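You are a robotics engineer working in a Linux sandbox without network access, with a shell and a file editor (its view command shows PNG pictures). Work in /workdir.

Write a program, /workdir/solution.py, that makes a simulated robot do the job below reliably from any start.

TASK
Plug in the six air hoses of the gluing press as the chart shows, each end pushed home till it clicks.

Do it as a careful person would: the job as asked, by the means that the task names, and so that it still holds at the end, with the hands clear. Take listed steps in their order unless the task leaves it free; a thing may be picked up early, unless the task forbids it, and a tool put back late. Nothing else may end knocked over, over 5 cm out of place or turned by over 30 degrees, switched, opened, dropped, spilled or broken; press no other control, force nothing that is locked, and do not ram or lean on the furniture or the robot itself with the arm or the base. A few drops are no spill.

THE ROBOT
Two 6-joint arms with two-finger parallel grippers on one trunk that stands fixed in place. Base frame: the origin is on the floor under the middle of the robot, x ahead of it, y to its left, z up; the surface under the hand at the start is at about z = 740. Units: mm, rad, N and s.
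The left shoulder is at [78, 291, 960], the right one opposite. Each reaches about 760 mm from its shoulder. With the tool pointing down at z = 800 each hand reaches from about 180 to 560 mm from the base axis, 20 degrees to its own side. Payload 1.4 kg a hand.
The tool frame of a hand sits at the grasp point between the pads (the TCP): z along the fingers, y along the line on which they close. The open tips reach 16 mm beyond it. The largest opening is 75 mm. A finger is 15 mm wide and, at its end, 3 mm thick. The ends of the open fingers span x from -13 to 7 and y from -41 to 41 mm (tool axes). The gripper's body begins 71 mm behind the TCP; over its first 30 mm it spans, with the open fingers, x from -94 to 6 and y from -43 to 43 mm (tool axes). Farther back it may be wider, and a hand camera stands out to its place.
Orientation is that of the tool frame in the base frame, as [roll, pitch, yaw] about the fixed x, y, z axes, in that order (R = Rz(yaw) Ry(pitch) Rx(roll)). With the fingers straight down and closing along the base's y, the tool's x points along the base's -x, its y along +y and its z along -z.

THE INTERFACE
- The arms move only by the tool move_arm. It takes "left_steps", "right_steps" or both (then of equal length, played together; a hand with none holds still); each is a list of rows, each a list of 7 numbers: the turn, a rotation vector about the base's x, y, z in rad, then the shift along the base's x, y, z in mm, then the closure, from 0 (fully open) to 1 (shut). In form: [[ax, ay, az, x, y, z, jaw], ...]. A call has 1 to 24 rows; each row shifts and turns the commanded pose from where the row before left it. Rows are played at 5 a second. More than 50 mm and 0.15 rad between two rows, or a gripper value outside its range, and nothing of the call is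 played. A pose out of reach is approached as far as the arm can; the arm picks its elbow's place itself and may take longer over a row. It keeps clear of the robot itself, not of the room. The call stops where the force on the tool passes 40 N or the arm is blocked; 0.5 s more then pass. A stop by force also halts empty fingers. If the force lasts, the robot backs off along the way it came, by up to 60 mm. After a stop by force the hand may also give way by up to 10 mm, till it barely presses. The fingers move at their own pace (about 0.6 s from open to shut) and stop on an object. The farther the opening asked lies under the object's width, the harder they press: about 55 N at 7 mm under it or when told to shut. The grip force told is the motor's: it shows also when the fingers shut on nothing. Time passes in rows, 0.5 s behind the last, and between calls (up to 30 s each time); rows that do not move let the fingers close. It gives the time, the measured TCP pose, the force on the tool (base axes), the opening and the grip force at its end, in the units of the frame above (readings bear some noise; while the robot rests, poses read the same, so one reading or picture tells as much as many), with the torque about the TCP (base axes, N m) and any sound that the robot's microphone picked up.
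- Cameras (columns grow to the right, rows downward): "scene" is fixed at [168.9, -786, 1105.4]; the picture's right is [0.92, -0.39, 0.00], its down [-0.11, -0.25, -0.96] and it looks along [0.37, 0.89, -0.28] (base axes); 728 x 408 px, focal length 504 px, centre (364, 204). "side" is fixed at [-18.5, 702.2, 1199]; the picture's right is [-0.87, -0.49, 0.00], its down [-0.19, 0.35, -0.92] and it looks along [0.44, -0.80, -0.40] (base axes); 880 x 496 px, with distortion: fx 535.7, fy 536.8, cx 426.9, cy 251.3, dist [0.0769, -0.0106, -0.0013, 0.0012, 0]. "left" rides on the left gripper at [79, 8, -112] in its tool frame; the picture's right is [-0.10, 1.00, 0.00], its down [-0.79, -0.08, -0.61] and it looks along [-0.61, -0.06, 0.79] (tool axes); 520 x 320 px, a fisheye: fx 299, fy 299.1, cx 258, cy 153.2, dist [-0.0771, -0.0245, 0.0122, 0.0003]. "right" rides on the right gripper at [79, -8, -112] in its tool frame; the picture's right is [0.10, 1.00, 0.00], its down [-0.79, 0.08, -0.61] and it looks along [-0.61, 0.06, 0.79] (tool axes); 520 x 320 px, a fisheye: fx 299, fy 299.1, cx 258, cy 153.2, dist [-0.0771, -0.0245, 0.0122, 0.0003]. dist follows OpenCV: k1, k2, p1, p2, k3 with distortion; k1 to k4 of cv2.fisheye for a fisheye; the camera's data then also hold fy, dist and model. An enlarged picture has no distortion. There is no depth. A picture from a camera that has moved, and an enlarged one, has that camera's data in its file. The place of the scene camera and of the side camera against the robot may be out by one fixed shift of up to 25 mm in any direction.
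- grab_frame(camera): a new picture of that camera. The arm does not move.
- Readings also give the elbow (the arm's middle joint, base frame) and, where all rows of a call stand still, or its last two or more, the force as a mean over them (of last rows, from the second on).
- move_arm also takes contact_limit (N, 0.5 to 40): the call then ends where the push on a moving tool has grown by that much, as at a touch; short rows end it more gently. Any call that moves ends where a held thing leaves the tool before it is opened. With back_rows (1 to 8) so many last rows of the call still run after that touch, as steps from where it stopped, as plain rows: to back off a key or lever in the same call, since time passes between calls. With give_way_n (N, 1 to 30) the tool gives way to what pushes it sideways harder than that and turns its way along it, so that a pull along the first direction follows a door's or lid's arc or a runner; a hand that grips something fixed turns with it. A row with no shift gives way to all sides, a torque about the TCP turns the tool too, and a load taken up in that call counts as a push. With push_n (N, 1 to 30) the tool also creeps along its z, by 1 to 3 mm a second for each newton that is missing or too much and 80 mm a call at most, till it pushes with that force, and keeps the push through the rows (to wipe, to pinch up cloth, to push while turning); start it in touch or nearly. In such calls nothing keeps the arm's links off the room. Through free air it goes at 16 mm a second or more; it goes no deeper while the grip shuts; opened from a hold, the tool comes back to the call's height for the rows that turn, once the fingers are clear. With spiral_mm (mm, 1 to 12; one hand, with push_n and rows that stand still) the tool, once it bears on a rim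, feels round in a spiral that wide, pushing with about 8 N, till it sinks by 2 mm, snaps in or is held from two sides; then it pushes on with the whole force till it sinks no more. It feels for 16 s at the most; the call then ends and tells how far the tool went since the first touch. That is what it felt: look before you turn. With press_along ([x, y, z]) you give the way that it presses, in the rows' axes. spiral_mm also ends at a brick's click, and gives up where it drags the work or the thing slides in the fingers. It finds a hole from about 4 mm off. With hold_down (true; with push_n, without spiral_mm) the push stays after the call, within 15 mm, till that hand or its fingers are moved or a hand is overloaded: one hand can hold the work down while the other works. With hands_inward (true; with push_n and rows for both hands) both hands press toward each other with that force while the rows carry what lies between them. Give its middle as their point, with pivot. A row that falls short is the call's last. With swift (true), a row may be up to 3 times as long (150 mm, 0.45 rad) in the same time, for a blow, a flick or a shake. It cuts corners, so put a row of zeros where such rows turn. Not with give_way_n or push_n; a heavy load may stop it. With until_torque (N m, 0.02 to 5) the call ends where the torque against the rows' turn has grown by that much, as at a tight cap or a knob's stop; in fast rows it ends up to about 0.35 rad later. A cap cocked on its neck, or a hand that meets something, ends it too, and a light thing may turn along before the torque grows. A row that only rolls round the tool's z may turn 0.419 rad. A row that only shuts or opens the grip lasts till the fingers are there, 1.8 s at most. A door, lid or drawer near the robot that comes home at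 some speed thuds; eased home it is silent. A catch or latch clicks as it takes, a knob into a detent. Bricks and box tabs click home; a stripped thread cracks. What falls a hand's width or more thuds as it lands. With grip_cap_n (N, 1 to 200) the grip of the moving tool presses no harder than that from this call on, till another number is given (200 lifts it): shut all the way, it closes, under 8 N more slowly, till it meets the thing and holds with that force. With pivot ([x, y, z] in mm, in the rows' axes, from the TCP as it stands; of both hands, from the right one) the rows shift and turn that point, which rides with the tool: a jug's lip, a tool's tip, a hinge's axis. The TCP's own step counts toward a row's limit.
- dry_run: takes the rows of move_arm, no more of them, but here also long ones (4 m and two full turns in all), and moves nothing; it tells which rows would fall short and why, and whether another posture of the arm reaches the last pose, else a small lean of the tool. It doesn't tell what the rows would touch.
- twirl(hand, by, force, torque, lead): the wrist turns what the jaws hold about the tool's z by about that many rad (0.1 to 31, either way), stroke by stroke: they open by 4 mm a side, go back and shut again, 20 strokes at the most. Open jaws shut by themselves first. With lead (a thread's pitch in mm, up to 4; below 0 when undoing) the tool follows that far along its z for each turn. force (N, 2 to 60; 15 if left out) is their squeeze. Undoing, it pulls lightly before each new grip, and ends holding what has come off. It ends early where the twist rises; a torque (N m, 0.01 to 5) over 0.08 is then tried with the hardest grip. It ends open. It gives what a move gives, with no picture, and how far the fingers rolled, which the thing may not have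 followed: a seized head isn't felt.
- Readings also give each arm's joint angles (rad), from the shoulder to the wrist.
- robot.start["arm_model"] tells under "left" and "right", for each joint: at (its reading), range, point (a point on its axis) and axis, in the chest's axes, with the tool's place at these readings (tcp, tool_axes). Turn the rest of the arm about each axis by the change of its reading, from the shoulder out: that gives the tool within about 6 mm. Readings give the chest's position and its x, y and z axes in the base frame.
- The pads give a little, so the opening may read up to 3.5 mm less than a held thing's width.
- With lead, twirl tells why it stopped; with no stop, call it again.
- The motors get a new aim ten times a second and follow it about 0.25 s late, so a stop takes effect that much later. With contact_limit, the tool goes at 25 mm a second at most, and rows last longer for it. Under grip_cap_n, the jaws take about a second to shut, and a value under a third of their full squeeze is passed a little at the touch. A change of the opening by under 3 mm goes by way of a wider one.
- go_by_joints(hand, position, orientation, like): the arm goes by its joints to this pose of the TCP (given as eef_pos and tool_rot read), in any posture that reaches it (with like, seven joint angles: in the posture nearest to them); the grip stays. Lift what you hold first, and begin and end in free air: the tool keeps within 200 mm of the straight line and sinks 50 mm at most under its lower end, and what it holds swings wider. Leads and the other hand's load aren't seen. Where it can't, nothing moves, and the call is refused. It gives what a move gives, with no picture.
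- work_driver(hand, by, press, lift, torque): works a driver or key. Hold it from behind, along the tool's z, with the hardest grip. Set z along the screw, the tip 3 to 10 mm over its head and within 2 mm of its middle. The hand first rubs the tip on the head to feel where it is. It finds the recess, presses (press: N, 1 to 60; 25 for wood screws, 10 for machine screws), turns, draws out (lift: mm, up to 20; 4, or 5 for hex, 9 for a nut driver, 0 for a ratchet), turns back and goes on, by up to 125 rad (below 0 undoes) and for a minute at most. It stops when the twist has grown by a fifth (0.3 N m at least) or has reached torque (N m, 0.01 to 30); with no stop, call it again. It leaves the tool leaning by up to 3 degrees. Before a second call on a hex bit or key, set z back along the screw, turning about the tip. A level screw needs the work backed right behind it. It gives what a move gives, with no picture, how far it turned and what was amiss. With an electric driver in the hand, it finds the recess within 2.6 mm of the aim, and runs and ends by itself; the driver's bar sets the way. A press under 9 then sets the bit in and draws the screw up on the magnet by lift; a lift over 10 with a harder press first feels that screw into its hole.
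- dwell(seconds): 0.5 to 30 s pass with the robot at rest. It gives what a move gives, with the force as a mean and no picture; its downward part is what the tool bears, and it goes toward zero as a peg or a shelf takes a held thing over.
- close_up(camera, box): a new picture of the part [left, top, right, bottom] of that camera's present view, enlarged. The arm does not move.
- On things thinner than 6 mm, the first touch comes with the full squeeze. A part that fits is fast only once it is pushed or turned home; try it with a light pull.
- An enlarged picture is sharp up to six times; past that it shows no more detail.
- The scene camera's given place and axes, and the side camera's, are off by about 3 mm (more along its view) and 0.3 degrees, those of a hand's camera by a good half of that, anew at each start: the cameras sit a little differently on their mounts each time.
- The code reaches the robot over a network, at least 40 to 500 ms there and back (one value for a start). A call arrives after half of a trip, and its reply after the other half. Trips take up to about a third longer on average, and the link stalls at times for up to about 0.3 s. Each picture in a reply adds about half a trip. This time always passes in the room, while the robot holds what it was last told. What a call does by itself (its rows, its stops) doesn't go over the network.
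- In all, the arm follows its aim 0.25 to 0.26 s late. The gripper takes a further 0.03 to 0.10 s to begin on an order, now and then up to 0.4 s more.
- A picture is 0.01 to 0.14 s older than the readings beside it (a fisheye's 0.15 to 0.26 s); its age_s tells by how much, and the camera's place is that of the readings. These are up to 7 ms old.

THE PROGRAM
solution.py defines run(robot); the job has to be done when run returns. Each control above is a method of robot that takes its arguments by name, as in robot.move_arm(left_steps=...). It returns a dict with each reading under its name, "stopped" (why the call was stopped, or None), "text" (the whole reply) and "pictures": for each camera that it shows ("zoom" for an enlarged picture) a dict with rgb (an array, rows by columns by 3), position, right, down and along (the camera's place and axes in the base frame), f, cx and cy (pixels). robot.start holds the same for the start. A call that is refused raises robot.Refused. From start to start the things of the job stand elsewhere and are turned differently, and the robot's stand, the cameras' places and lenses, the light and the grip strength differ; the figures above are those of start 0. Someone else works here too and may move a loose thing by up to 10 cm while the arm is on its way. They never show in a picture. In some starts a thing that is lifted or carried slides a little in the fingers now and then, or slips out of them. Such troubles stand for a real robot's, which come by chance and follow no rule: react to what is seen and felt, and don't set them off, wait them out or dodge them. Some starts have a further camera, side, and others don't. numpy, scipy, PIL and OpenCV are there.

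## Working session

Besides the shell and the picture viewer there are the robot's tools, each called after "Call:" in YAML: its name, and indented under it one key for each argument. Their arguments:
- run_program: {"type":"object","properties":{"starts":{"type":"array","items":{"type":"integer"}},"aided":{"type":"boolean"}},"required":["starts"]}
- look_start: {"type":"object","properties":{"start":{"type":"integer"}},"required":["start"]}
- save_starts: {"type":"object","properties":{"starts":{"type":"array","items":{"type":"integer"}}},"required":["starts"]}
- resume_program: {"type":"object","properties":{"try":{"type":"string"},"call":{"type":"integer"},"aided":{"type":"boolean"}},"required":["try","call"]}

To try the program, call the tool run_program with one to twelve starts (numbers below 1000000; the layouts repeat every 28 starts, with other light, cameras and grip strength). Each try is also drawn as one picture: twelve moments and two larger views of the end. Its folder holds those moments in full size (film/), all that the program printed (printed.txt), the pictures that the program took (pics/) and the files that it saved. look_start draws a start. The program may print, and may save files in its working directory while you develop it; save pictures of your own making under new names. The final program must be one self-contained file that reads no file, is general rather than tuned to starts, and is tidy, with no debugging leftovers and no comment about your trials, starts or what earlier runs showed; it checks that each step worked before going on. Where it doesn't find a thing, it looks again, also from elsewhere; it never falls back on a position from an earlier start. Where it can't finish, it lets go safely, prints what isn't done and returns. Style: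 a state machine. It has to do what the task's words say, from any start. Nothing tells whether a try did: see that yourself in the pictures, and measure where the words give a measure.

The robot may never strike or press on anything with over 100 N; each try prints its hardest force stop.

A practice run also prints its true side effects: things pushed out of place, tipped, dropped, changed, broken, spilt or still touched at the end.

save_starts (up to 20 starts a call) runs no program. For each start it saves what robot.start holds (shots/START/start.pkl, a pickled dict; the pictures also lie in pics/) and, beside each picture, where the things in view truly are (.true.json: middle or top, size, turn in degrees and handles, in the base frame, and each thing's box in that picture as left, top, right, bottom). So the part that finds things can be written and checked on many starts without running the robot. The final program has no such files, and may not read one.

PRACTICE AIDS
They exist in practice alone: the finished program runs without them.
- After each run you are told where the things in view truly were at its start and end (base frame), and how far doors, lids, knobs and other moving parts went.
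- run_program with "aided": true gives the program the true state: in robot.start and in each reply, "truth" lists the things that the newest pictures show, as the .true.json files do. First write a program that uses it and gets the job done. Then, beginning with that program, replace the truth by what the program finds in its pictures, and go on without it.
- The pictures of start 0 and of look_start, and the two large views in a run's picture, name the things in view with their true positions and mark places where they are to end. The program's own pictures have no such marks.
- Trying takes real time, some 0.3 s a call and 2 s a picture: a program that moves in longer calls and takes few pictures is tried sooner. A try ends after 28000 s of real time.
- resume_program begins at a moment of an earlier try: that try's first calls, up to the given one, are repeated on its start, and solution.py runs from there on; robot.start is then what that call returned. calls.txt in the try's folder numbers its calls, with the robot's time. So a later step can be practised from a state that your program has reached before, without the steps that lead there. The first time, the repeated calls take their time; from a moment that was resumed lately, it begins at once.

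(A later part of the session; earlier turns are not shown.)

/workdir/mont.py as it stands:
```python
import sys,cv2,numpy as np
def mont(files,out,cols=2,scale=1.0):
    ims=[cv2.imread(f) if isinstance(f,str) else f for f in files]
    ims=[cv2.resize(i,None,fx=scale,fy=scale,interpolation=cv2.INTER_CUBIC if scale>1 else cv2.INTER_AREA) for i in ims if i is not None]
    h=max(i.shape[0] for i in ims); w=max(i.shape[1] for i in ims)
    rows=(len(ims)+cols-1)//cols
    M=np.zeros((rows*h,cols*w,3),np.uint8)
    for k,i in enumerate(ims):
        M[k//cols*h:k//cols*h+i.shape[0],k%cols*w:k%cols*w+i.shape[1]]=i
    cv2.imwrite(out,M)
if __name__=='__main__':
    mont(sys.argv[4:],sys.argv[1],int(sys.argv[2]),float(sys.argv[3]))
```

View /workdir/tmp/a.png

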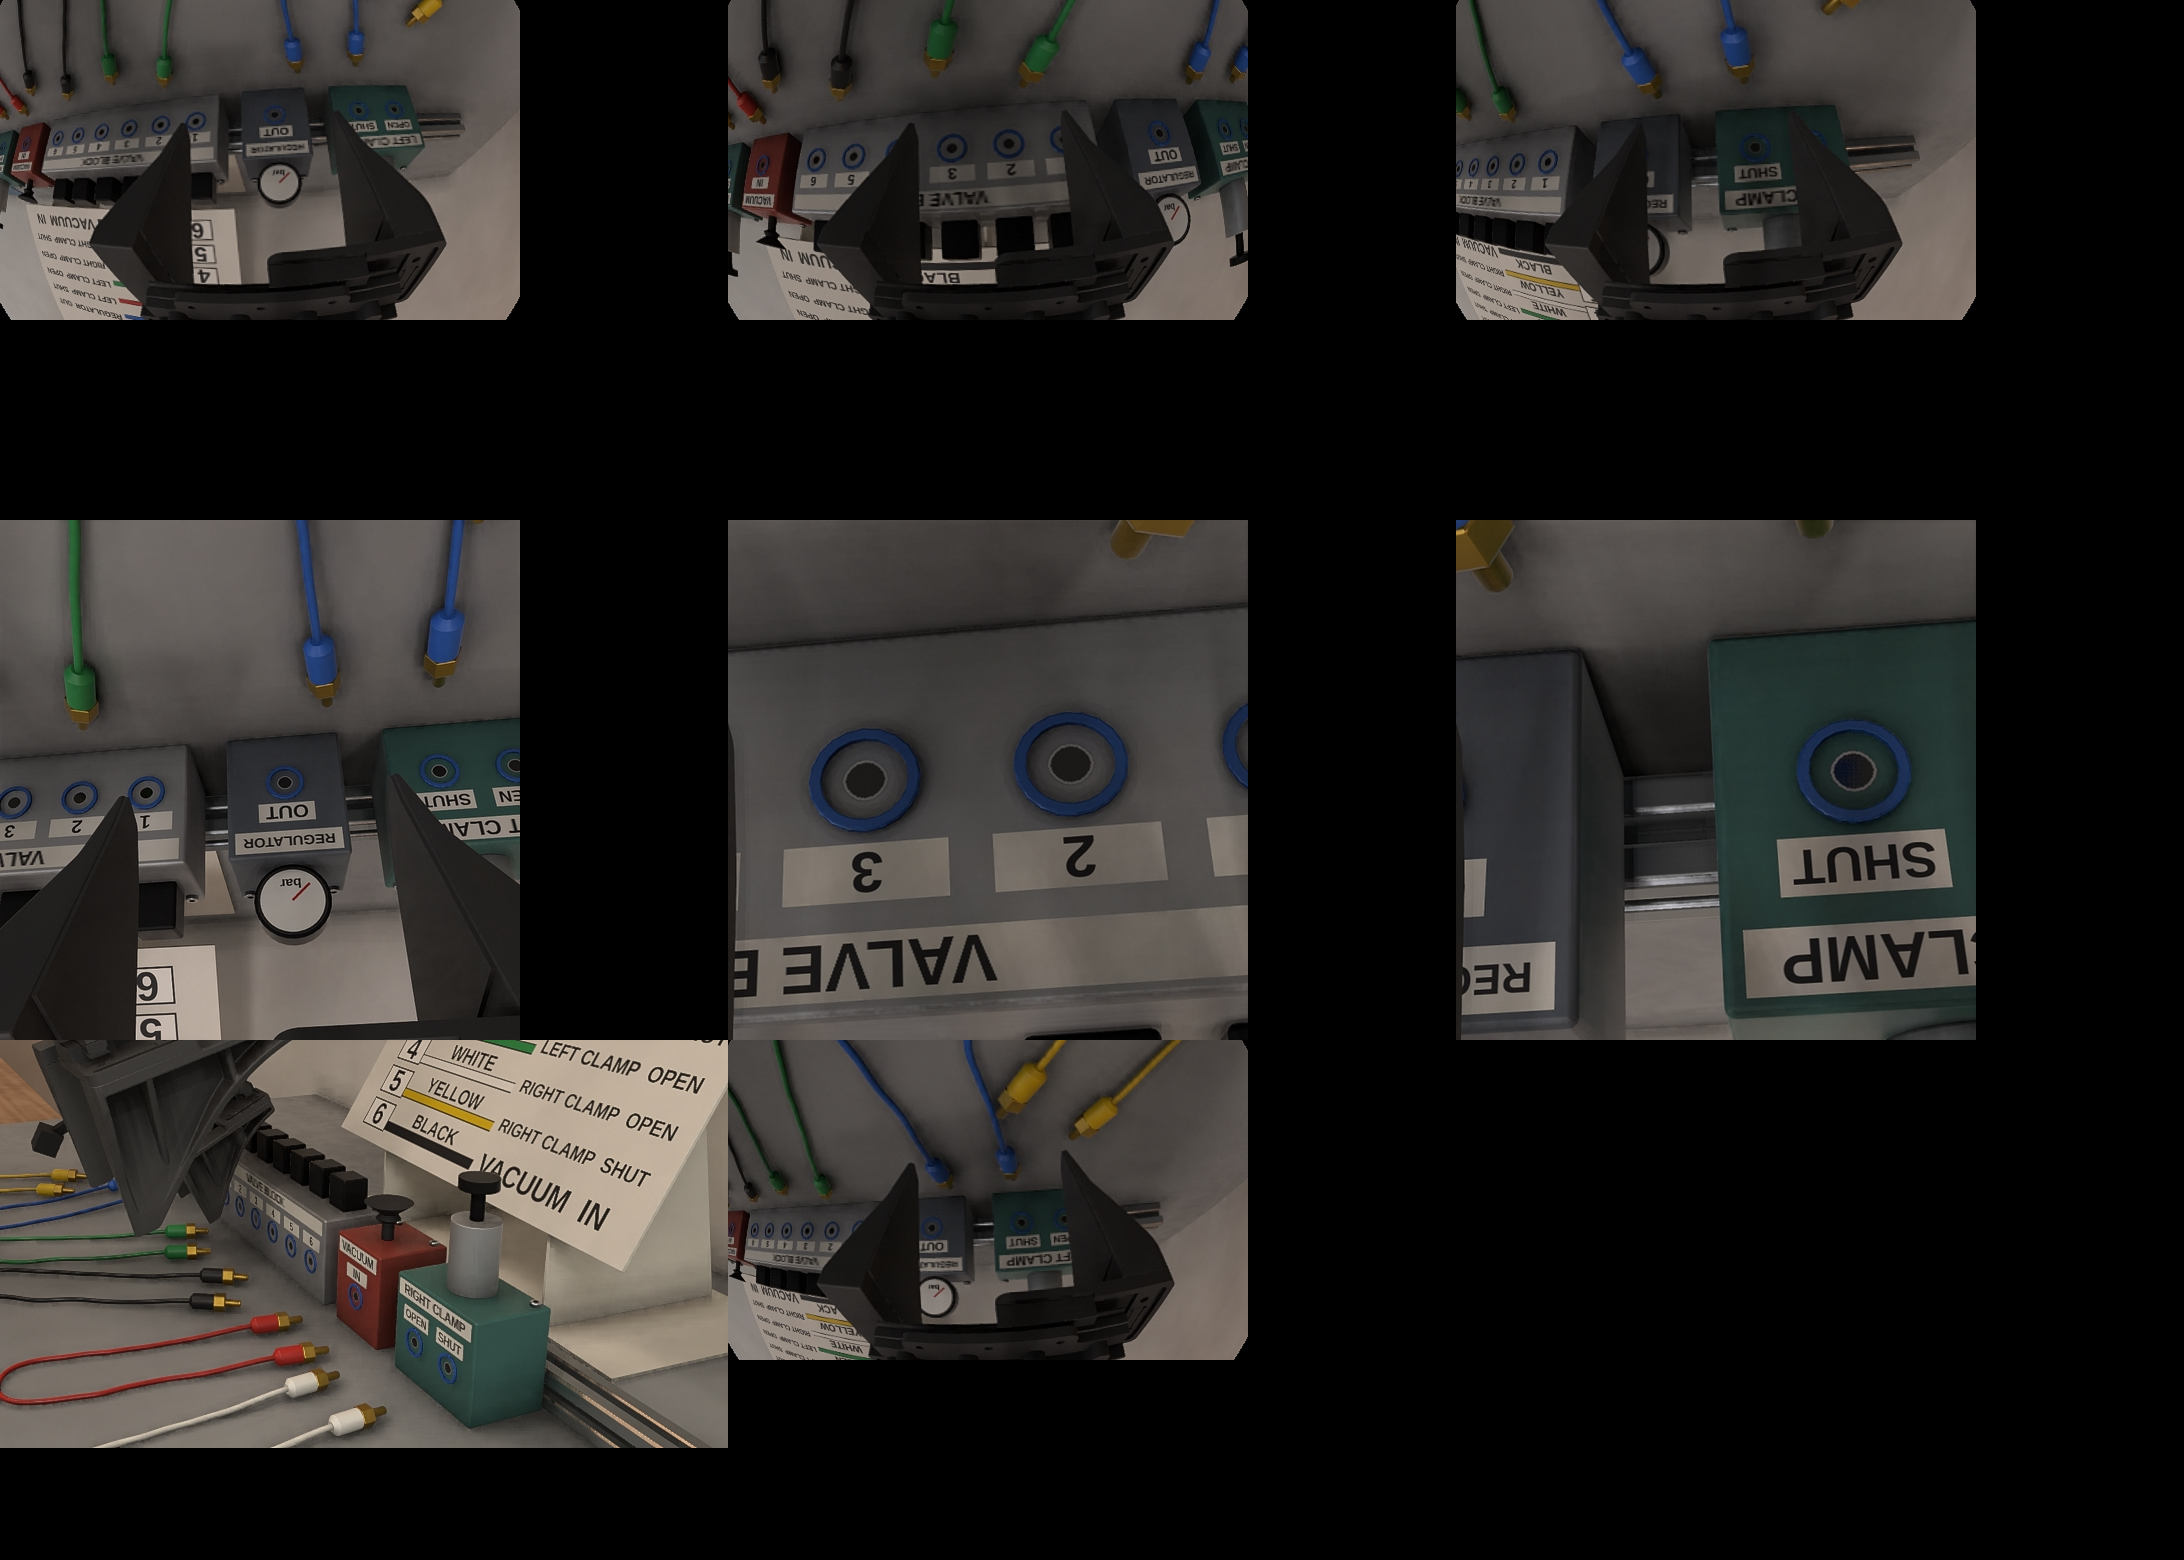

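```bash
cd /workdir; cat > dev.py <<'E'
import numpy as np, pickle, time, os, cv2
from scipy.spatial.transform import Rotation as Rot
np.set_printoptions(precision=2,suppress=True,linewidth=200)
def rv(v): return Rot.from_rotvec(v).as_matrix()
def tool(yaw,pitch,roll=0):
    R0=np.diag([-1.,1,-1])
    return rv([0,0,np.radians(yaw)])@rv([np.radians(roll),0,0])@rv([0,-np.radians(pitch),0])@R0
def axes(p): return np.array([p['right'],p['down'],p['along']],float)
def proj(p,X,R=None,c=None):
    R=axes(p) if R is None else R; c=p['position'] if c is None else c
    v=(np.atleast_2d(X)-c)@R.T
    if p.get('model')=='fisheye':
        r=np.hypot(v[:,0],v[:,1]); th=np.arctan2(r,v[:,2]); k=p['dist']
        d=th*(1+k[0]*th**2+k[1]*th**4+k[2]*th**6+k[3]*th**8)/np.maximum(r,1e-9)
        x,y=v[:,0]*d,v[:,1]*d
    else:
        x,y=v[:,0]/v[:,2],v[:,1]/v[:,2]
        if p.get('model')=='radial':
            k1,k2,p1,p2,k3=p['dist']; r2=x*x+y*y; s=1+k1*r2+k2*r2**2+k3*r2**3
            x,y=x*s+2*p1*x*y+p2*(r2+2*x*x),y*s+p1*(r2+2*y*y)+2*p2*x*y
    return np.c_[p['f']*x+p['cx'],p.get('fy',p['f'])*y+p['cy']]
class Bot:
    def __init__(s,robot):
        s.r=robot; st=robot.start; s.last=st; s.log=[]
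        s.cmd={h:(np.array(st[h+'_eef_pos']),Rot.from_euler('xyz',st[h+'_tool_rot']).as_matrix()) for h in ('left','right')}
        s.jaw={'left':0,'right':0}
    def go(s,h,p,R=None,jaw=None,step=35,hold=0,**kw):
        p0,R0=s.cmd[h]; p=np.array(p,float); R=R0 if R is None else R
        if jaw is not None: s.jaw[h]=jaw
        w=Rot.from_matrix(R@R0.T).as_rotvec(); d=p-p0
        n=int(max(1,np.ceil(np.linalg.norm(d)/step),np.ceil(np.linalg.norm(w)/0.12)))
        rows=[list(w/n)+list(d/n)+[s.jaw[h]]]*n+[[0]*6+[s.jaw[h]]]*hold
        for i in range(0,len(rows),24):
            r=s.r.move_arm(**{h+'_steps':rows[i:i+24]},**kw)
        s.cmd[h]=(p,R); s.last=r
        Rm=Rot.from_euler('xyz',r[h+'_tool_rot']).as_matrix()
        extra=[l for l in r['text'].split('\n') if not l.startswith(('left_','right_','chest','time_s','left joints','right joints'))]
        print('go',h,p,'t',r['time_s'],'err',np.array(r[h+'_eef_pos'])-p,np.degrees(Rot.from_matrix(Rm@R.T).as_rotvec()),'F',r[h+'_wrist_force'],'gap',r[h+'_finger_gap'],r[h+'_grasp_force'],r['stopped'],extra)
        return r
    def pic(s,c,box=None,tag=None):
        r=s.r.grab_frame(camera=c) if box is None else s.r.close_up(camera=c,box=[int(b) for b in box])
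        p=list(r['pictures'].values())[0]
        s.log.append(dict(cam=c,box=box,pic=p,tag=tag,truth=r.get('truth'),state={k:v for k,v in s.last.items() if k not in('pictures','truth')}))
        return p
    def zoom_at(s,c,X,half,tag=None):
        u,v=proj(s.r.start['pictures'][c],X)[0]
        H,W=s.r.start['pictures'][c]['rgb'].shape[:2]
        hv=half*H/W
        u=np.clip(u,half,W-half); v=np.clip(v,hv,H-hv)
        return s.pic(c,[u-half,v-hv,u+half,v+hv],tag)
    def save(s):
        pickle.dump(dict(start=s.r.start,log=s.log),open('log.pkl','wb'))
E
cat > solution.py <<'E'
import sys; sys.path.insert(0,'/workdir')
from dev import *
def run(robot):
    b=Bot(robot)
    for h,sg in (('right',-1),('left',1)):
        b.go(h,[300,sg*400,950],tool(0,20))
    for c in ('scene','side'):
        for y in (230,0,-230):
            b.zoom_at(c,[540,y,770],70)
    for h,sg in (('left',1),('right',-1)):
        for (x,y,z,yaw,pitch) in [(380,250,860,0,20),(380,100,860,0,20),(380,0,860,0,20),(470,0,800,0,30),(470,80,800,0,30),(470,160,800,0,30),(470,240,800,0,30),(420,240,790,-25,30),(420,140,790,25,30),(420,40,790,-25,30),(420,40,790,25,30),(350,150,800,0,35),(470,80,800,0,30),(470,80,800,0,40),(470,80,800,0,30),(330,150,900,0,0)]:
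            b.go(h,[x,sg*y,z],tool(sg*yaw,pitch),hold=1)
            b.pic(h)
        b.go(h,[300,sg*400,950],tool(0,20))
    b.go('right',[350,-380,950],tool(-25,0),jaw=0.8)
    b.zoom_at('scene',[350,-380,1000],170,'finger')
    b.save()
E
```

```text
(no output)
```

Call:
run_program:
  starts: [0,23,17]
  aided: true

```text
start 0: the program ran to its end; ended at 70 s after 76 calls; force stops 0; side effects: none; picture: runs/005_start0/film.png
truly, at the start (base frame, mm): yellow air hose middle [297.0, 329.0, 743.0]; yellow hose plug middle [422.0, 289.0, 747.0], turned -120.0 degrees; yellow hose plug middle [395.0, 242.0, 747.0], turned -120.0 degrees; blue air hose middle [351.0, 191.0, 743.0]; blue hose plug middle [474.0, 236.0, 747.0], turned -82.0 degrees; blue hose plug middle [482.0, 183.0, 747.0], turned -82.0 degrees; green air hose middle [356.0, 82.0, 743.0]; green hose plug middle [485.0, 65.0, 747.0], turned -109.0 degrees; green hose plug middle [467.0, 14.0, 747.0], turned -109.0 degrees; black air hose middle [353.0, -12.0, 743.0]; black hose plug middle [477.0, -53.0, 747.0], turned -120.0 degrees; black hose plug middle [450.0, -99.0, 747.0], turned -120.0 degrees; red air hose middle [351.0, -168.0, 743.0]; red hose plug middle [481.0, -153.0, 747.0], turned -95.0 degrees; red hose plug middle [476.0, -206.0, 747.0], turned -95.0 degrees; white air hose middle [341.0, -286.0, 743.0]
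truly, at the end (base frame, mm): yellow air hose middle [297.0, 329.0, 743.0]; yellow hose plug middle [422.0, 289.0, 747.0], turned -120.0 degrees; yellow hose plug middle [395.0, 242.0, 747.0], turned -120.0 degrees; blue air hose middle [351.0, 191.0, 743.0]; blue hose plug middle [474.0, 236.0, 747.0], turned -82.0 degrees; blue hose plug middle [482.0, 183.0, 747.0], turned -82.0 degrees; green air hose middle [356.0, 82.0, 743.0]; green hose plug middle [485.0, 65.0, 747.0], turned -109.0 degrees; green hose plug middle [467.0, 14.0, 747.0], turned -109.0 degrees; black air hose middle [353.0, -12.0, 743.0]; black hose plug middle [477.0, -53.0, 747.0], turned -120.0 degrees; black hose plug middle [450.0, -99.0, 747.0], turned -120.0 degrees; red air hose middle [351.0, -168.0, 743.0]; red hose plug middle [481.0, -153.0, 747.0], turned -95.0 degrees; red hose plug middle [476.0, -206.0, 747.0], turned -95.0 degrees; white air hose middle [341.0, -286.0, 743.0]
r [-1.1  2.2 -1.1] [-0.12  0.69  0.11] F [2.0, -1.5, -0.9] gap 75.2 0.0 None []
go left [470.  80. 800.] t 32.2 err [0.2 1.9 1.6] [-0.08 -0.42 -0.25] F [-0.5, 0.7, 0.1] gap 75.2 0.1 None []
go left [330. 150. 900.] t 34.3 err [ 2.3  1.3 -0.6] [-0.09 -0.11  0.02] F [-2.4, 0.2, 0.5] gap 75.2 0.1 None []
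go left [300. 400. 950.] t 36.8 err [-1.2  1.3 -0.4] [ 0.03  0.18 -0.08] F [-2.2, -1.0, -1.6] gap 75.2 0.1 None []
go right [ 380. -250.  860.] t 38.8 err [-2.6  1.3  1.2] [0.02 0.29 0.39] F [-1.8, -0.2, 0.2] gap 74.9 0.1 None []
go right [ 380. -100.  860.] t 40.7 err [0.  1.  0.8] [0.19 0.   0.45] F [-2.0, -1.9, -1.3] gap 74.9 0.1 None []
go right [380.   0. 860.] t 42.2 err [-1.7  0.3  1.4] [0.19 0.23 0.45] F [0.3, 0.0, 0.1] gap 74.9 0.1 None []
go right [470.   0. 800.] t 44.0 err [-2.  -1.  -0.6] [ 0.28  0.38 -0.33] F [-1.8, -0.8, 0.4] gap 74.9 0.1 None []
go right [470. -80. 800.] t 45.6 err [-0.8 -0.9 -2.1] [-0.28  0.32 -0.54] F [2.8, 2.1, -1.0] gap 74.9 0.1 None []
go right [ 470. -160.  800.] t 47.1 err [-1.4 -1.9 -1.9] [-0.28  0.32 -0.65] F [2.4, 0.7, -1.0] gap 74.9 0.1 None []
go right [ 470. -240.  800.] t 48.6 err [-2.2 -1.4 -2. ] [-0.28  0.44 -0.65] F [2.9, 0.7, -1.1] gap 74.9 0.0 None []
go right [ 420. -240.  790.] t 50.3 err [-1.4 -1.6 -1.8] [-0.46  0.33 -0.26] F [1.6, 1.0, -1.6] gap 74.9 0.0 None []
go right [ 420. -140.  790.] t 52.9 err [-0.4 -0.2  0.7] [ 0.29 -0.03  0.37] F [-0.9, -2.0, 0.1] gap 74.9 0.2 None []
go right [420. -40. 790.] t 55.4 err [-0.7 -1.2  1.2] [ 0.01 -0.21 -0.37] F [-0.5, -0.4, -0.1] gap 74.9 0.1 None []
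go right [420. -40. 790.] t 57.9 err [-0.2  0.2  0.8] [-0.04 -0.01  0.2 ] F [-1.7, -2.1, -0.4] gap 74.9 0.1 None []
go right [ 350. -150.  800.] t 59.6 err [ 0.2 -0.9 -0.5] [-0.4  -0.12 -0.25] F [1.2, 0.3, -0.9] gap 74.9 0.0 None []
go right [470. -80. 800.] t 61.3 err [ 0.1 -1.2  1.2] [-0.28 -0.6  -0.18] F [-2.4, -1.1, 0.1] gap 74.9 0.1 None []
go right [470. -80. 800.] t 62.6 err [-1.9 -1.  -2. ] [ 0.16  0.69 -0.42] F [2.3, 0.9, -1.1] gap 74.9 0.0 None []
go right [470. -80. 800.] t 63.9 err [ 0.4 -1.1  1.5] [-0.28 -0.31  0.27] F [-3.1, -1.7, 0.0] gap 74.9 0.0 None []
go right [ 330. -150.  900.] t 66.0 err [-1.3 -1.9  0.7] [-0.38  0.   -0.02] F [-1.3, 0.5, -1.3] gap 74.9 0.1 None []
go right [ 300. -400.  950.] t 68.3 err [ 0.   0.5 -0.2] [-0.25  0.29 -0.12] F [1.1, -0.5, 1.1] gap 74.9 0.0 None []
go right [ 350. -380.  950.] t 70.0 err [ 0.3 -0.1  0.6] [ 0.08 -0.04  0.27] F [-2.2, 0.8, -0.6] gap 14.7 0.1 None []

start 23: the program ran to its end; ended at 95 s after 76 calls; force stops 0; side effects: none; picture: runs/005_start23/film.png
truly, at the start (base frame, mm): yellow air hose middle [274.0, 159.0, 744.0]; yellow hose plug middle [390.0, 226.0, 747.0], turned -71.0 degrees; yellow hose plug middle [401.0, 172.0, 747.0], turned -70.0 degrees; blue air hose middle [339.0, 146.0, 747.0]; blue hose plug middle [470.0, 170.0, 747.0], turned -97.0 degrees; blue hose plug middle [459.0, 116.0, 747.0], turned -98.0 degrees; green air hose middle [345.0, 111.0, 743.0]; green hose plug middle [464.0, 59.0, 747.0], turned -124.0 degrees; green hose plug middle [434.0, 14.0, 747.0], turned -123.0 degrees; black air hose middle [300.0, -65.0, 743.0]; black hose plug middle [427.0, -37.0, 747.0], turned -90.0 degrees; black hose plug middle [428.0, -91.0,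 747.0], turned -90.0 degrees; red air hose middle [277.0, -244.0, 745.0]; red hose plug middle [385.0, -169.0, 747.0], turned -65.0 degrees; red hose plug middle [402.0, -219.0, 747.0], turned -65.0 degrees; white air hose middle [337.0, -274.0, 743.0]
truly, at the end (base frame, mm): yellow air hose middle [274.0, 159.0, 744.0]; yellow hose plug middle [390.0, 226.0, 747.0], turned -71.0 degrees; yellow hose plug middle [401.0, 172.0, 747.0], turned -70.0 degrees; blue air hose middle [339.0, 146.0, 747.0]; blue hose plug middle [470.0, 170.0, 747.0], turned -97.0 degrees; blue hose plug middle [459.0, 116.0, 747.0], turned -98.0 degrees; green air hose middle [345.0, 111.0, 743.0]; green hose plug middle [464.0, 59.0, 747.0], turned -124.0 degrees; green hose plug middle [434.0, 14.0, 747.0], turned -123.0 degrees; black air hose middle [300.0, -65.0, 743.0]; black hose plug middle [427.0, -37.0, 747.0], turned -90.0 degrees; black hose plug middle [428.0, -91.0, 747.0], turned -90.0 degrees; red air hose middle [277.0, -244.0, 745.0]; red hose plug middle [385.0, -169.0, 747.0], turned -65.0 degrees; red hose plug middle [402.0, -219.0, 747.0], turned -65.0 degrees; white air hose middle [337.0, -274.0, 743.0]
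 [-0.8  0.2 -1. ] [-0.25  0.58  0.12] F [1.4, -2.6, -0.3] gap 75.1 0.2 None []
go left [470.  80. 800.] t 44.4 err [-0.1  0.1  1.8] [-0.08 -0.48 -0.14] F [-1.6, 1.3, 0.2] gap 75.1 0.1 None []
go left [330. 150. 900.] t 47.1 err [-0.1  0.9 -0.1] [-0.03 -0.34  0.03] F [-2.5, 0.8, -0.3] gap 75.1 0.0 None []
go left [300. 400. 950.] t 50.1 err [-1.  -0.5 -0.5] [-0.09  0.29  0.17] F [-1.3, -0.2, -0.9] gap 75.1 0.0 None []
go right [ 380. -250.  860.] t 52.4 err [-1.4  0.   0.4] [0.3  0.   0.13] F [-1.4, -1.1, -0.4] gap 74.9 0.0 None []
go right [ 380. -100.  860.] t 54.9 err [0.8 1.  0.1] [ 0.46 -0.23  0.2 ] F [-0.9, -1.4, 0.7] gap 74.9 0.2 None []
go right [380.   0. 860.] t 57.1 err [ 0.3  0.6 -0.4] [ 0.46 -0.11  0.2 ] F [-1.8, -0.3, -0.4] gap 74.9 0.1 None []
go right [470.   0. 800.] t 59.4 err [-0.4  0.4  0.3] [ 0.33  0.32 -0.02] F [-3.0, -1.6, -0.2] gap 74.9 0.2 None []
go right [470. -80. 800.] t 61.5 err [-0.4 -1.5 -1.8] [-0.33  0.21 -0.28] F [1.4, 1.5, -1.3] gap 74.9 0.0 None []
go right [ 470. -160.  800.] t 63.7 err [-0.8 -1.7 -1.8] [-0.28  0.32 -0.25] F [2.1, 0.9, -0.7] gap 74.9 0.0 None []
go right [ 470. -240.  800.] t 66.0 err [-1.3 -1.4 -0.4] [-0.28  0.38 -0.37] F [1.8, 1.3, -0.6] gap 74.9 0.0 None []
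go right [ 420. -240.  790.] t 68.4 err [ 0.4 -1.1  0.1] [-0.16  0.15 -0.15] F [2.2, 0.2, -1.3] gap 74.9 0.0 None []
go right [ 420. -140.  790.] t 71.5 err [0.4 0.4 1.6] [0.11 0.05 0.55] F [-2.7, -1.0, 1.1] gap 74.9 0.0 None []
go right [420. -40. 790.] t 74.7 err [ 0.1 -0.9  0.7] [-0.06 -0.05 -0.37] F [-1.4, -1.5, 0.4] gap 74.9 0.0 None []
go right [420. -40. 790.] t 77.8 err [0.2 0.1 1. ] [0.1  0.18 0.51] F [-2.1, -2.0, 0.8] gap 74.9 0.1 None []
go right [ 350. -150.  800.] t 80.2 err [-0.5 -0.6  0.5] [-0.31  0.11 -0.18] F [1.5, 1.2, -1.4] gap 74.9 0.1 None []
go right [470. -80. 800.] t 82.6 err [ 0.8 -1.6  0.8] [-0.18 -0.48 -0.08] F [-2.1, -1.2, 0.1] gap 74.9 0.1 None []
go right [470. -80. 800.] t 84.6 err [-1.8 -0.4 -1.5] [ 0.07  0.41 -0.15] F [2.4, 0.9, -1.4] gap 74.9 0.1 None []
go right [470. -80. 800.] t 86.6 err [ 0.7 -1.   1.5] [-0.08 -0.6  -0.01] F [-3.6, -1.5, -0.2] gap 74.9 0.0 None []
go right [ 330. -150.  900.] t 89.4 err [ 0.6 -1.4 -1.1] [-0.43  0.17 -0.43] F [-0.1, 0.5, -1.0] gap 74.9 0.1 None []
go right [ 300. -400.  950.] t 92.4 err [-1.7  0.  -0.9] [ 0.02  0.58 -0.37] F [-0.8, 1.4, -1.0] gap 74.9 0.1 None []
go right [ 350. -380.  950.] t 94.3 err [ 0.8 -0.5 -0.3] [ 0.19 -0.34 -0.01] F [-1.9, 1.1, 0.2] gap 15.1 0.0 None []

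start 17: the program ran to its end; ended at 84 s after 76 calls; force stops 0; side effects: none; picture: runs/005_start17/film.png
truly, at the start (base frame, mm): yellow air hose middle [275.0, 346.0, 743.0]; yellow hose plug middle [405.0, 328.0, 747.0], turned -110.0 degrees; yellow hose plug middle [386.0, 277.0, 747.0], turned -110.0 degrees; blue air hose middle [327.0, 176.0, 743.0]; blue hose plug middle [452.0, 213.0, 747.0], turned -85.0 degrees; blue hose plug middle [457.0, 160.0, 747.0], turned -85.0 degrees; green air hose middle [301.0, 46.0, 744.0]; green hose plug middle [430.0, 84.0, 747.0], turned -83.0 degrees; green hose plug middle [425.0, 33.0, 747.0], turned -82.0 degrees; black air hose middle [334.0, -11.0, 744.0]; black hose plug middle [463.0, -26.0, 747.0], turned -105.0 degrees; black hose plug middle [447.0, -78.0, 747.0], turned -110.0 degrees; red air hose middle [311.0, -210.0, 743.0]; red hose plug middle [426.0, -150.0, 747.0], turned -74.0 degrees; red hose plug middle [441.0, -202.0, 747.0], turned -74.0 degrees; white air hose middle [333.0, -319.0, 743.0]
truly, at the end (base frame, mm): yellow air hose middle [275.0, 346.0, 743.0]; yellow hose plug middle [405.0, 328.0, 747.0], turned -110.0 degrees; yellow hose plug middle [386.0, 277.0, 747.0], turned -110.0 degrees; blue air hose middle [327.0, 176.0, 743.0]; blue hose plug middle [452.0, 213.0, 747.0], turned -85.0 degrees; blue hose plug middle [457.0, 160.0, 747.0], turned -85.0 degrees; green air hose middle [301.0, 46.0, 744.0]; green hose plug middle [430.0, 84.0, 747.0], turned -83.0 degrees; green hose plug middle [425.0, 33.0, 747.0], turned -82.0 degrees; black air hose middle [334.0, -11.0, 744.0]; black hose plug middle [463.0, -26.0, 747.0], turned -105.0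 degrees; black hose plug middle [447.0, -78.0, 747.0], turned -110.0 degrees; red air hose middle [311.0, -210.0, 743.0]; red hose plug middle [426.0, -150.0, 747.0], turned -74.0 degrees; red hose plug middle [441.0, -202.0, 747.0], turned -74.0 degrees; white air hose middle [333.0, -319.0, 743.0]
.  80. 800.] t 37.6 err [-2.4 -0.1 -0.8] [-0.38  0.46  0.01] F [3.3, -1.8, -0.4] gap 74.9 0.1 None []
go left [470.  80. 800.] t 39.3 err [0.3 0.5 1.2] [ 0.08 -0.6  -0.27] F [-3.2, 0.8, 0.6] gap 74.9 0.0 None []
go left [330. 150. 900.] t 41.8 err [ 1.4  2.2 -1.1] [0.32 0.   0.38] F [0.9, -0.2, 0.1] gap 74.9 0.1 None []
go left [300. 400. 950.] t 44.5 err [-0.5  0.3 -0.9] [0.09 0.29 0.24] F [0.8, 0.9, 1.1] gap 74.9 0.0 None []
go right [ 380. -250.  860.] t 46.6 err [-3.1  1.7 -1.7] [0.19 0.41 0.28] F [-2.8, -1.4, 0.1] gap 75.0 0.1 None []
go right [ 380. -100.  860.] t 48.9 err [ 0.5  1.3 -0.6] [0.35 0.06 0.22] F [-0.8, -0.6, -0.1] gap 75.0 0.1 None []
go right [380.   0. 860.] t 50.7 err [1.6 0.  0.7] [0.36 0.18 0.22] F [-1.6, -2.2, 0.3] gap 75.0 0.0 None []
go right [470.   0. 800.] t 52.8 err [-1.2 -0.4  0.3] [ 0.02  0.44 -0.08] F [-2.2, -2.6, -0.1] gap 75.0 0.1 None []
go right [470. -80. 800.] t 54.6 err [-1.  -0.9 -1.6] [-0.53  0.32 -0.51] F [2.3, 1.2, -0.8] gap 75.0 0.1 None []
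go right [ 470. -160.  800.] t 56.5 err [ 0.4 -1.4 -2. ] [-0.43  0.32 -0.57] F [2.7, 0.3, 0.1] gap 75.0 0.1 None []
go right [ 470. -240.  800.] t 58.3 err [-0.9  0.1 -2. ] [-0.48  0.49 -0.54] F [0.3, -0.1, -1.1] gap 75.0 0.1 None []
go right [ 420. -240.  790.] t 60.4 err [-0.1 -1.5 -1. ] [-0.21  0.26 -0.43] F [1.5, 0.5, -1.2] gap 75.0 0.0 None []
go right [ 420. -140.  790.] t 63.3 err [0.  1.1 1.2] [ 0.06 -0.05  0.26] F [-1.3, -0.9, -0.2] gap 75.0 0.0 None []
go right [420. -40. 790.] t 66.2 err [-0.6  0.7  0.9] [ 0.06 -0.31 -0.43] F [-1.5, -1.5, 0.2] gap 75.0 0.2 None []
go right [420. -40. 790.] t 69.1 err [0.  0.3 1.3] [ 0.09 -0.    0.15] F [0.5, 0.2, 0.0] gap 75.0 0.1 None []
go right [ 350. -150.  800.] t 71.1 err [-1.3  1.3 -1.3] [-0.07  0.22 -0.37] F [1.5, 0.7, -1.3] gap 75.0 0.0 None []
go right [470. -80. 800.] t 73.2 err [0.8 0.7 1.9] [-0.18 -0.42 -0.19] F [-1.5, -0.9, 0.9] gap 75.0 0.1 None []
go right [470. -80. 800.] t 74.9 err [-2.   0.5 -1.4] [ 0.16  0.41 -0.3 ] F [1.0, 0.7, -0.4] gap 75.0 0.1 None []
go right [470. -80. 800.] t 76.5 err [-0.2  0.   1.2] [-0.27 -0.71  0.16] F [0.0, -0.3, 0.1] gap 75.0 0.2 None []
go right [ 330. -150.  900.] t 79.0 err [-0.2  0.9  1. ] [-0.21 -0.23 -0.32] F [3.1, 1.1, -0.3] gap 75.0 0.1 None []
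go right [ 300. -400.  950.] t 81.8 err [-0.8 -0.7 -0.8] [-0.3   0.4  -0.09] F [0.2, -0.3, -0.3] gap 75.0 0.1 None []
go right [ 350. -380.  950.] t 83.5 err [-0.8  0.3 -1. ] [0.13 0.07 0.39] F [-3.3, 1.4, -1.0] gap 14.7 0.1 None []
```

```bash
cd /workdir; ls -l --time-style=full-iso runs/*/solution.py runs/*/log.pkl; cut -c1-200 runs/005*/printed.txt | head -22
```

```text
-rw-r--r-- 1 agent agent  5347329 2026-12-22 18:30:22.319715528 +0000 runs/004_start0/log.pkl
-rw-r--r-- 1 agent agent     1748 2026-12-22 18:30:01.180043047 +0000 runs/004_start0/solution.py
-rw-r--r-- 1 agent agent 26871066 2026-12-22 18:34:40.001954758 +0000 runs/005_start0/log.pkl
-rw-r--r-- 1 agent agent      900 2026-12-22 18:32:28.681949219 +0000 runs/005_start0/solution.py
-rw-r--r-- 1 agent agent 26871027 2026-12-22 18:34:54.185955356 +0000 runs/005_start17/log.pkl
-rw-r--r-- 1 agent agent      900 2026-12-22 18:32:32.888371837 +0000 runs/005_start17/solution.py
-rw-r--r-- 1 agent agent 26871126 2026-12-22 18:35:05.397955829 +0000 runs/005_start23/log.pkl
-rw-r--r-- 1 agent agent      900 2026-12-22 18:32:32.707009448 +0000 runs/005_start23/solution.py
go right [ 300. -400.  950.] t 2.4 err [-0.9 -0.9  1. ] [-0.35  0.29 -0.45] F [-0.1, 0.5, 1.1] gap 74.9 0.0 None []
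go left [300. 400. 950.] t 4.6 err [-1.5  2.1 -0.3] [0.41 0.41 0.35] F [-1.1, -0.5, -0.8] gap 75.2 0.1 None []
go left [380. 250. 860.] t 7.3 err [-3.3 -0.5 -0.8] [-0.03  0.18 -0.5 ] F [-1.0, 0.9, 0.1] gap 75.2 0.1 None []
go left [380. 100. 860.] t 9.2 err [-1.7 -1.8  0.3] [-0.09 -0.11 -0.41] F [-2.1, 1.8, -0.2] gap 75.2 0.1 None []
go left [380.   0. 860.] t 10.7 err [-0.6  0.4  0.3] [-0.19  0.   -0.45] F [-2.4, 2.1, -0.4] gap 75.2 0.0 None []
go left [470.   0. 800.] t 12.4 err [-2.7 -1.8  2.7] [-0.28  0.38  0.05] F [-2.6, 1.5, -0.2] gap 75.2 0.0 None []
go left [470.  80. 800.] t 13.9 err [-0.5 -0.4  0.3] [0.28 0.21 0.37] F [2.3, -2.2, -0.7] gap 75.2 0.1 None []
go left [470. 160. 800.] t 15.4 err [-1.4  2.3 -1.6] [0.28 0.32 0.37] F [1.3, -1.0, -0.7] gap 75.2 0.1 None []
go left [470. 240. 800.] t 16.9 err [-1.7  3.  -0.9] [0.18 0.38 0.42] F [1.2, -1.1, -1.8] gap 75.2 0.0 None []
go left [420. 240. 790.] t 18.6 err [-1.6  0.3 -0.6] [0.19 0.33 0.12] F [1.2, -0.4, -0.2] gap 75.2 0.1 None []
go left [420. 140. 790.] t 21.2 err [ 0.1 -0.3  2.4] [-0.38 -0.08 -0.43] F [0.0, 0.9, -0.2] gap 75.2 0.0 None []
go left [420.  40. 790.] t 23.7 err [1.6 2.2 0.6] [ 0.15 -0.1   0.32] F [-2.1, 1.5, 0.2] gap 75.2 0.1 None []
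go left [420.  40. 790.] t 26.2 err [-0.1  0.   1.6] [-0.47  0.01 -0.23] F [-2.1, 2.0, 0.3] gap 75.2 0.1 None []
go left [350. 150. 800.] t 27.9 err [-1.   3.1  1.2] [ 0.26 -0.01  0.45] F [1.6, -0.4, -0.6] gap 75.2 0.0 None []
go left [470.  80. 800.] t 29.6 err [1.5 3.4 2.8] [ 0.08 -0.48  0.08] F [-0.3, 0.2, 0.7] gap 75.2 0.1 None []
go left [470.  80. 800.] t 30.9 err [-1.1  2.2 -1.1] [-0.12  0.69  0.11] F [2.0, -1.5, -0.9] gap 75.2 0.0 None []
go left [470.  80. 800.] t 32.2 err [0.2 1.9 1.6] [-0.08 -0.42 -0.25] F [-0.5, 0.7, 0.1] gap 75.2 0.1 None []
go left [330. 150. 900.] t 34.3 err [ 2.3  1.3 -0.6] [-0.09 -0.11  0.02] F [-2.4, 0.2, 0.5] gap 75.2 0.1 None []
go left [300. 400. 950.] t 36.8 err [-1.2  1.3 -0.4] [ 0.03  0.18 -0.08] F [-2.2, -1.0, -1.6] gap 75.2 0.1 None []
go right [ 380. -250.  860.] t 38.8 err [-2.6  1.3  1.2] [0.02 0.29 0.39] F [-1.8, -0.2, 0.2] gap 74.9 0.1 None []
go right [ 380. -100.  860.] t 40.7 err [0.  1.  0.8] [0.19 0.   0.45] F [-2.0, -1.9, -1.3] gap 74.9 0.1 None []
go right [380.   0. 860.] t 42.2 err [-1.7  0.3  1.4] [0.19 0.23 0.45] F [0.3, 0.0, 0.1] gap 74.9 0.1 None []
```

```bash
cd /workdir; python3 -c "
import pickle,cv2
from mont import mont
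L=pickle.load(open('runs/005_start23/log.pkl','rb'))['log']
L0=pickle.load(open('runs/005_start0/log.pkl','rb'))['log']
mont([l['pic']['rgb'][:,:,::-1].copy() for l in L[:3]+[L0[-1]]],'tmp/a.png',2,1)
"
```

```text
(no output)
```

View /workdir/tmp/a.png

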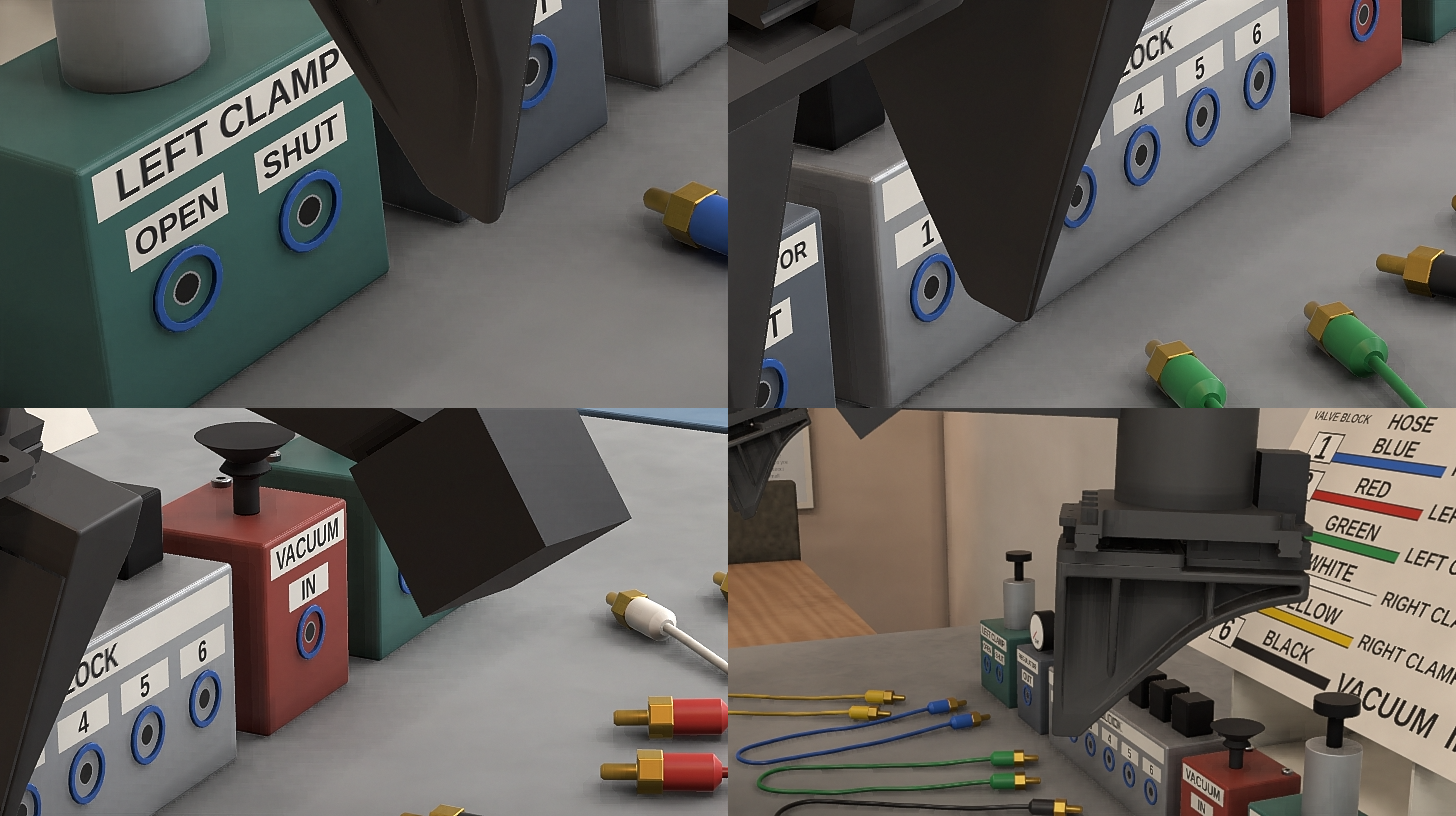

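```bash
cd /workdir; cat > calib1.py <<'E'
from dev import *
from mont import mont
import sys
def unproj(p,uv):
    uv=np.atleast_2d(uv).astype(float)
    x=(uv[:,0]-p['cx'])/p['f']; y=(uv[:,1]-p['cy'])/p.get('fy',p['f'])
    if p.get('model')=='fisheye':
        d=np.hypot(x,y); th=d.copy(); k=p['dist']
        for _ in range(12): th=d/(1+k[0]*th**2+k[1]*th**4+k[2]*th**6+k[3]*th**8)
        s=np.sin(th)/np.maximum(d,1e-9); v=np.c_[x*s,y*s,np.cos(th)]
    else: v=np.c_[x,y,np.ones_like(x)]; v/=np.linalg.norm(v,axis=1)[:,None]
    return v
def rings(p):
    im=p['rgb'].astype(np.float32); K=3 if im.shape[1]==520 and im.shape[0]==320 else 1
    im=cv2.resize(im,None,fx=K,fy=K,interpolation=cv2.INTER_CUBIC)
    bl=(im[...,2]-np.maximum(im[...,0],im[...,1]))/(im.sum(2)/3+10)
    m=(bl>0.28).astype(np.uint8)
    cs,h=cv2.findContours(m,cv2.RETR_CCOMP,cv2.CHAIN_APPROX_NONE); out=[]
    for c,hh in zip(cs,h[0] if h is not None else []):
        if hh[3]>=0 and len(c)>40:
            o=cs[hh[3]]
            e=cv2.fitEllipse(c); eo=cv2.fitEllipse(o)
            if 0.5<cv2.contourArea(c)/cv2.contourArea(o)/0.6<1.5 and abs(cv2.contourArea(o)/(np.pi*eo[1][0]*eo[1][1]/4)-1)<0.05:
                out.append([((e[0][0]+eo[0][0])/2+.5)/K-.5,((e[0][1]+eo[0][1])/2+.5)/K-.5,max(eo[1])/K])
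    return np.array(out).reshape(-1,3)
if __name__=='__main__':
  for run in ('005_start0','005_start17','005_start23'):
    L=pickle.load(open(f'runs/{run}/log.pkl','rb'))['log']
    for l in L:
        p=l['pic']; r=rings(p)
        if len(r)==0 or l['cam'] in('left','right') and run!='005_start0': continue
        d=unproj(p,r[:,:2])@axes(p)
        X=p['position']+d*((772-p['position'][2])/d[:,2:])
        o=np.argsort(-X[:,1])
        if l['cam'] in('left','right'): X=p['position']+d*((545-p['position'][0])/d[:,:1])
        print(run,l['cam'],' '.join('(%.0f %.0f %.0f)'%tuple(x) for x in X[o]))
E
python3 calib1.py
```

```text
005_start0 scene (535 76 772) (535 37 772) (535 -1 772)
005_start0 scene (535 76 772) (535 37 772) (535 -2 772) (535 -40 772) (535 -79 772) (536 -158 772)
005_start0 scene (536 -158 772) (537 -243 772) (537 -284 772)
005_start0 side (547 270 772) (547 143 772)
005_start0 side (547 143 772) (547 24 772) (547 -15 772) (547 -55 772)
005_start0 side (548 -55 772) (548 -299 772) (548 -340 772)
005_start0 left (545 283 776) (545 242 775) (545 38 772)
005_start0 left (545 282 775) (545 241 776) (545 157 775) (545 78 775) (545 39 775) (545 -79 776)
005_start0 left (545 157 774) (545 39 775) (545 0 775) (545 -78 776)
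005_start0 left (545 248 774) (545 162 774) (545 3 776) (545 -37 776) (545 -116 776)
005_start0 left (545 286 775) (545 245 775) (545 79 776) (545 39 776) (545 -41 776) (545 -81 776) (545 -121 776)
005_start0 left (545 284 776) (545 157 775) (545 36 775) (545 -4 774) (545 -44 774) (545 -85 774)
005_start0 left (545 284 776) (545 242 775) (545 74 773) (545 34 772)
005_start0 left (545 155 776)
005_start0 left (545 245 776) (545 159 776) (545 40 776) (545 -0 776) (545 -40 775)
005_start0 left (545 155 776) (545 35 777) (545 -5 777) (545 -46 777) (545 -86 778)
005_start0 left (545 161 775) (545 81 776) (545 42 776) (545 -38 776) (545 -78 777) (545 -118 777)
005_start0 left (545 156 780) (545 77 780)
005_start0 left (545 288 774) (545 246 774) (545 80 775) (545 40 775) (545 -39 775) (545 -79 775) (545 -119 775)
005_start0 left (545 286 777) (545 245 778) (545 78 778) (545 38 778) (545 -42 778) (545 -82 779) (545 -122 779)
005_start0 left (545 288 774) (545 247 774) (545 80 775) (545 41 775) (545 -39 775) (545 -78 776) (545 -118 776)
005_start0 left (545 155 772) (545 76 772)
005_start0 right (545 -263 777) (545 -304 776)
005_start0 right (545 176 787) (545 98 783) (545 -57 776) (545 -96 774) (545 -262 766) (545 -304 764)
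005_start0 right (545 179 782) (545 60 775) (545 21 773) (545 -18 770) (545 -58 768)
005_start0 right (545 179 783) (545 19 775) (545 -21 773) (545 -102 769)
005_start0 right (545 182 787) (545 101 784) (545 62 782) (545 -58 776) (545 -98 775) (545 -179 771) (545 -266 767) (545 -308 765)
005_start0 right (545 22 782) (545 -18 781) (545 -177 775) (545 -264 772) (545 -306 770)
005_start0 right (545 -18 782) (545 -57 781) (545 -97 780) (545 -263 776)
005_start0 right (545 -97 782) (545 -177 781)
005_start0 right (545 57 784) (545 18 782) (545 -21 781) (545 -61 779) (545 -181 774)
005_start0 right (545 66 781) (545 26 779) (545 -14 777) (545 -175 770)
005_start0 right (545 98 781) (545 58 779) (545 -62 773) (545 -102 771)
005_start0 right (545 179 795) (545 -96 783)
005_start0 right (545 178 786) (545 99 783) (545 59 781) (545 -59 775) (545 -99 773) (545 -180 770) (545 -268 766) (545 -310 764)
005_start0 right (545 184 790) (545 103 786) (545 63 784) (545 23 782) (545 -57 779) (545 -97 777) (545 -178 773) (545 -266 769)
005_start0 right (545 178 786) (545 99 783) (545 59 781) (545 -59 775) (545 -99 773) (545 -180 770) (545 -268 766) (545 -310 764)
005_start0 right (545 -97 771)
005_start0 scene (535 -1 772) (535 -40 772) (536 -79 772)
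005_start17 scene (567 348 772) (567 306 772) (567 219 772) (566 138 772) (566 98 772) (566 58 772) (566 18 772)
005_start17 scene (567 219 772) (566 138 772) (566 98 772) (566 58 772) (566 19 772) (566 -21 772) (565 -61 772) (565 -142 772)
005_start17 scene (565 -142 772) (565 -229 772) (564 -271 772)
005_start17 side (563 264 772) (563 221 772) (563 133 772)
005_start17 side (564 133 772) (564 51 772) (564 11 772) (564 -29 772) (564 -70 772) (564 -110 772) (564 -150 772) (564 -232 772)
005_start17 side (564 -29 772) (564 -69 772) (564 -110 772) (564 -150 772) (564 -232 772) (565 -320 772) (565 -363 772)
005_start17 scene (566 59 772) (566 19 772) (566 -21 772)
005_start23 scene (549 282 772) (549 241 772)
005_start23 scene (549 76 772) (548 -41 772) (548 -80 772) (548 -118 772)
005_start23 scene (548 -41 772) (548 -79 772) (548 -118 772) (548 -197 772)
005_start23 side (559 337 772)
005_start23 side (557 -72 772)
005_start23 side (556 -152 772) (556 -239 772) (555 -281 772)
```

```bash
cd /workdir; cat > calib2.py <<'E'
from calib1 import *
from scipy.optimize import least_squares
PY=np.array([308,266,180,100,60,20,-20,-60,-100,-180,-266,-308.])
# ring centres from the fixed cameras: which spacing fits (scale set by valve pitch = 40)?
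for run,cam,ids in (('005_start17','scene',range(12)),('005_start17','side',range(12))):
    L=pickle.load(open(f'runs/{run}/log.pkl','rb'))['log']
    Xs=[]
    for l in L[:6]:
        if l['cam']!=cam: continue
        p=l['pic']; r=rings(p); d=unproj(p,r[:,:2])@axes(p)
        X=p['position']+d*((776-p['position'][2])/d[:,2:]); Xs+=list(np.c_[X,r[:,2]/p['f']*((X-p['position'])@p['along'])])
    Xs=np.array(Xs); Xs=Xs[np.argsort(-Xs[:,1])]
    k=np.r_[True,np.abs(np.diff(Xs[:,1]))>5]; Xs=Xs[k]
    print(Xs[:,0],(Xs[:,1]-Xs[5:7,1].mean())*200/(Xs[3,1]-Xs[8,1]),Xs[3,1]-Xs[8,1],Xs[:,3],sep='\n')
L=pickle.load(open('runs/005_start17/log.pkl','rb'))['log']
outs=[]
for l in L[:3]:
    p=l['pic']; r=rings(p); d=unproj(p,r[:,:2])@axes(p)
    X=p['position']+d*((776-p['position'][2])/d[:,2:]); X=X[np.argsort(-X[:,1])]
    ids={0:range(0,7),1:range(2,10),2:range(9,12)}[len(outs)]
    A=np.c_[np.ones(len(X)),PY[list(ids)]]; c=np.linalg.lstsq(A,X,rcond=None)[0]
    s=np.linalg.norm(c[1]); ey=c[1]/s; ex=np.cross(ey,[0,0,1]); print(s,c)
    y0=[340,140,-60][len(outs)]
    yy,zz=np.meshgrid(y0-np.arange(1400)/5,50-np.arange(480)/5)
    P=c[0]+s*(yy[...,None]*ey+zz[...,None]*np.array([0,0,1.])+2.0*ex)
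    uv=proj(p,P.reshape(-1,3)).reshape(480,1400,2).astype(np.float32)
    im=cv2.remap(p['rgb'],uv,None,cv2.INTER_CUBIC)[:,:,::-1].copy()
    for y in range(y0,y0-280,-10):
        cv2.line(im,((y0-y)*5,0),((y0-y)*5,10),(0,255,255)); 
        if y%20==0: cv2.putText(im,str(y),((y0-y)*5-12,22),0,0.4,(0,255,255))
    for z in range(50,-46,-10):
        cv2.line(im,(0,(50-z)*5),(1400,(50-z)*5),(0,160,160)); cv2.putText(im,str(z),(2,(50-z)*5-2),0,0.4,(0,255,255))
    outs.append(im)
mont(outs,'tmp/a.png',1,1)
E
python3 calib2.py
```

```text
[560.46 560.23 559.93 559.42 559.24 559.05 558.84 558.63 558.46 558.07 557.68 557.46]
[ 310.57  268.37  181.33   99.99   60.02   20.02  -20.02  -60.06 -100.01 -181.08 -268.45 -310.58]
196.85745226306312
[21.33 21.38 21.63 21.23 21.3  21.34 21.37 21.37 21.54 21.52 21.96 22.17]
[556.7  556.76 556.95 557.38 557.48 557.47 557.54 557.68 557.74 557.98 558.27 558.29]
[ 310.54  268.5   181.17   99.85   59.82   19.99  -19.99  -60.12 -100.15 -181.52 -269.15 -311.09]
198.80042995105714
[22.21 22.01 21.95 21.59 21.53 21.43 21.46 21.36 21.4  21.14 21.54 21.32]
0.9933190900098513 [[558.94  27.48 776.  ]
 [  0.01   0.99   0.  ]]
0.9888299688402289 [[558.95  27.78 776.  ]
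 [  0.01   0.99  -0.  ]]
0.996407825452284 [[558.92  28.82 776.  ]
 [  0.     1.    -0.  ]]
```

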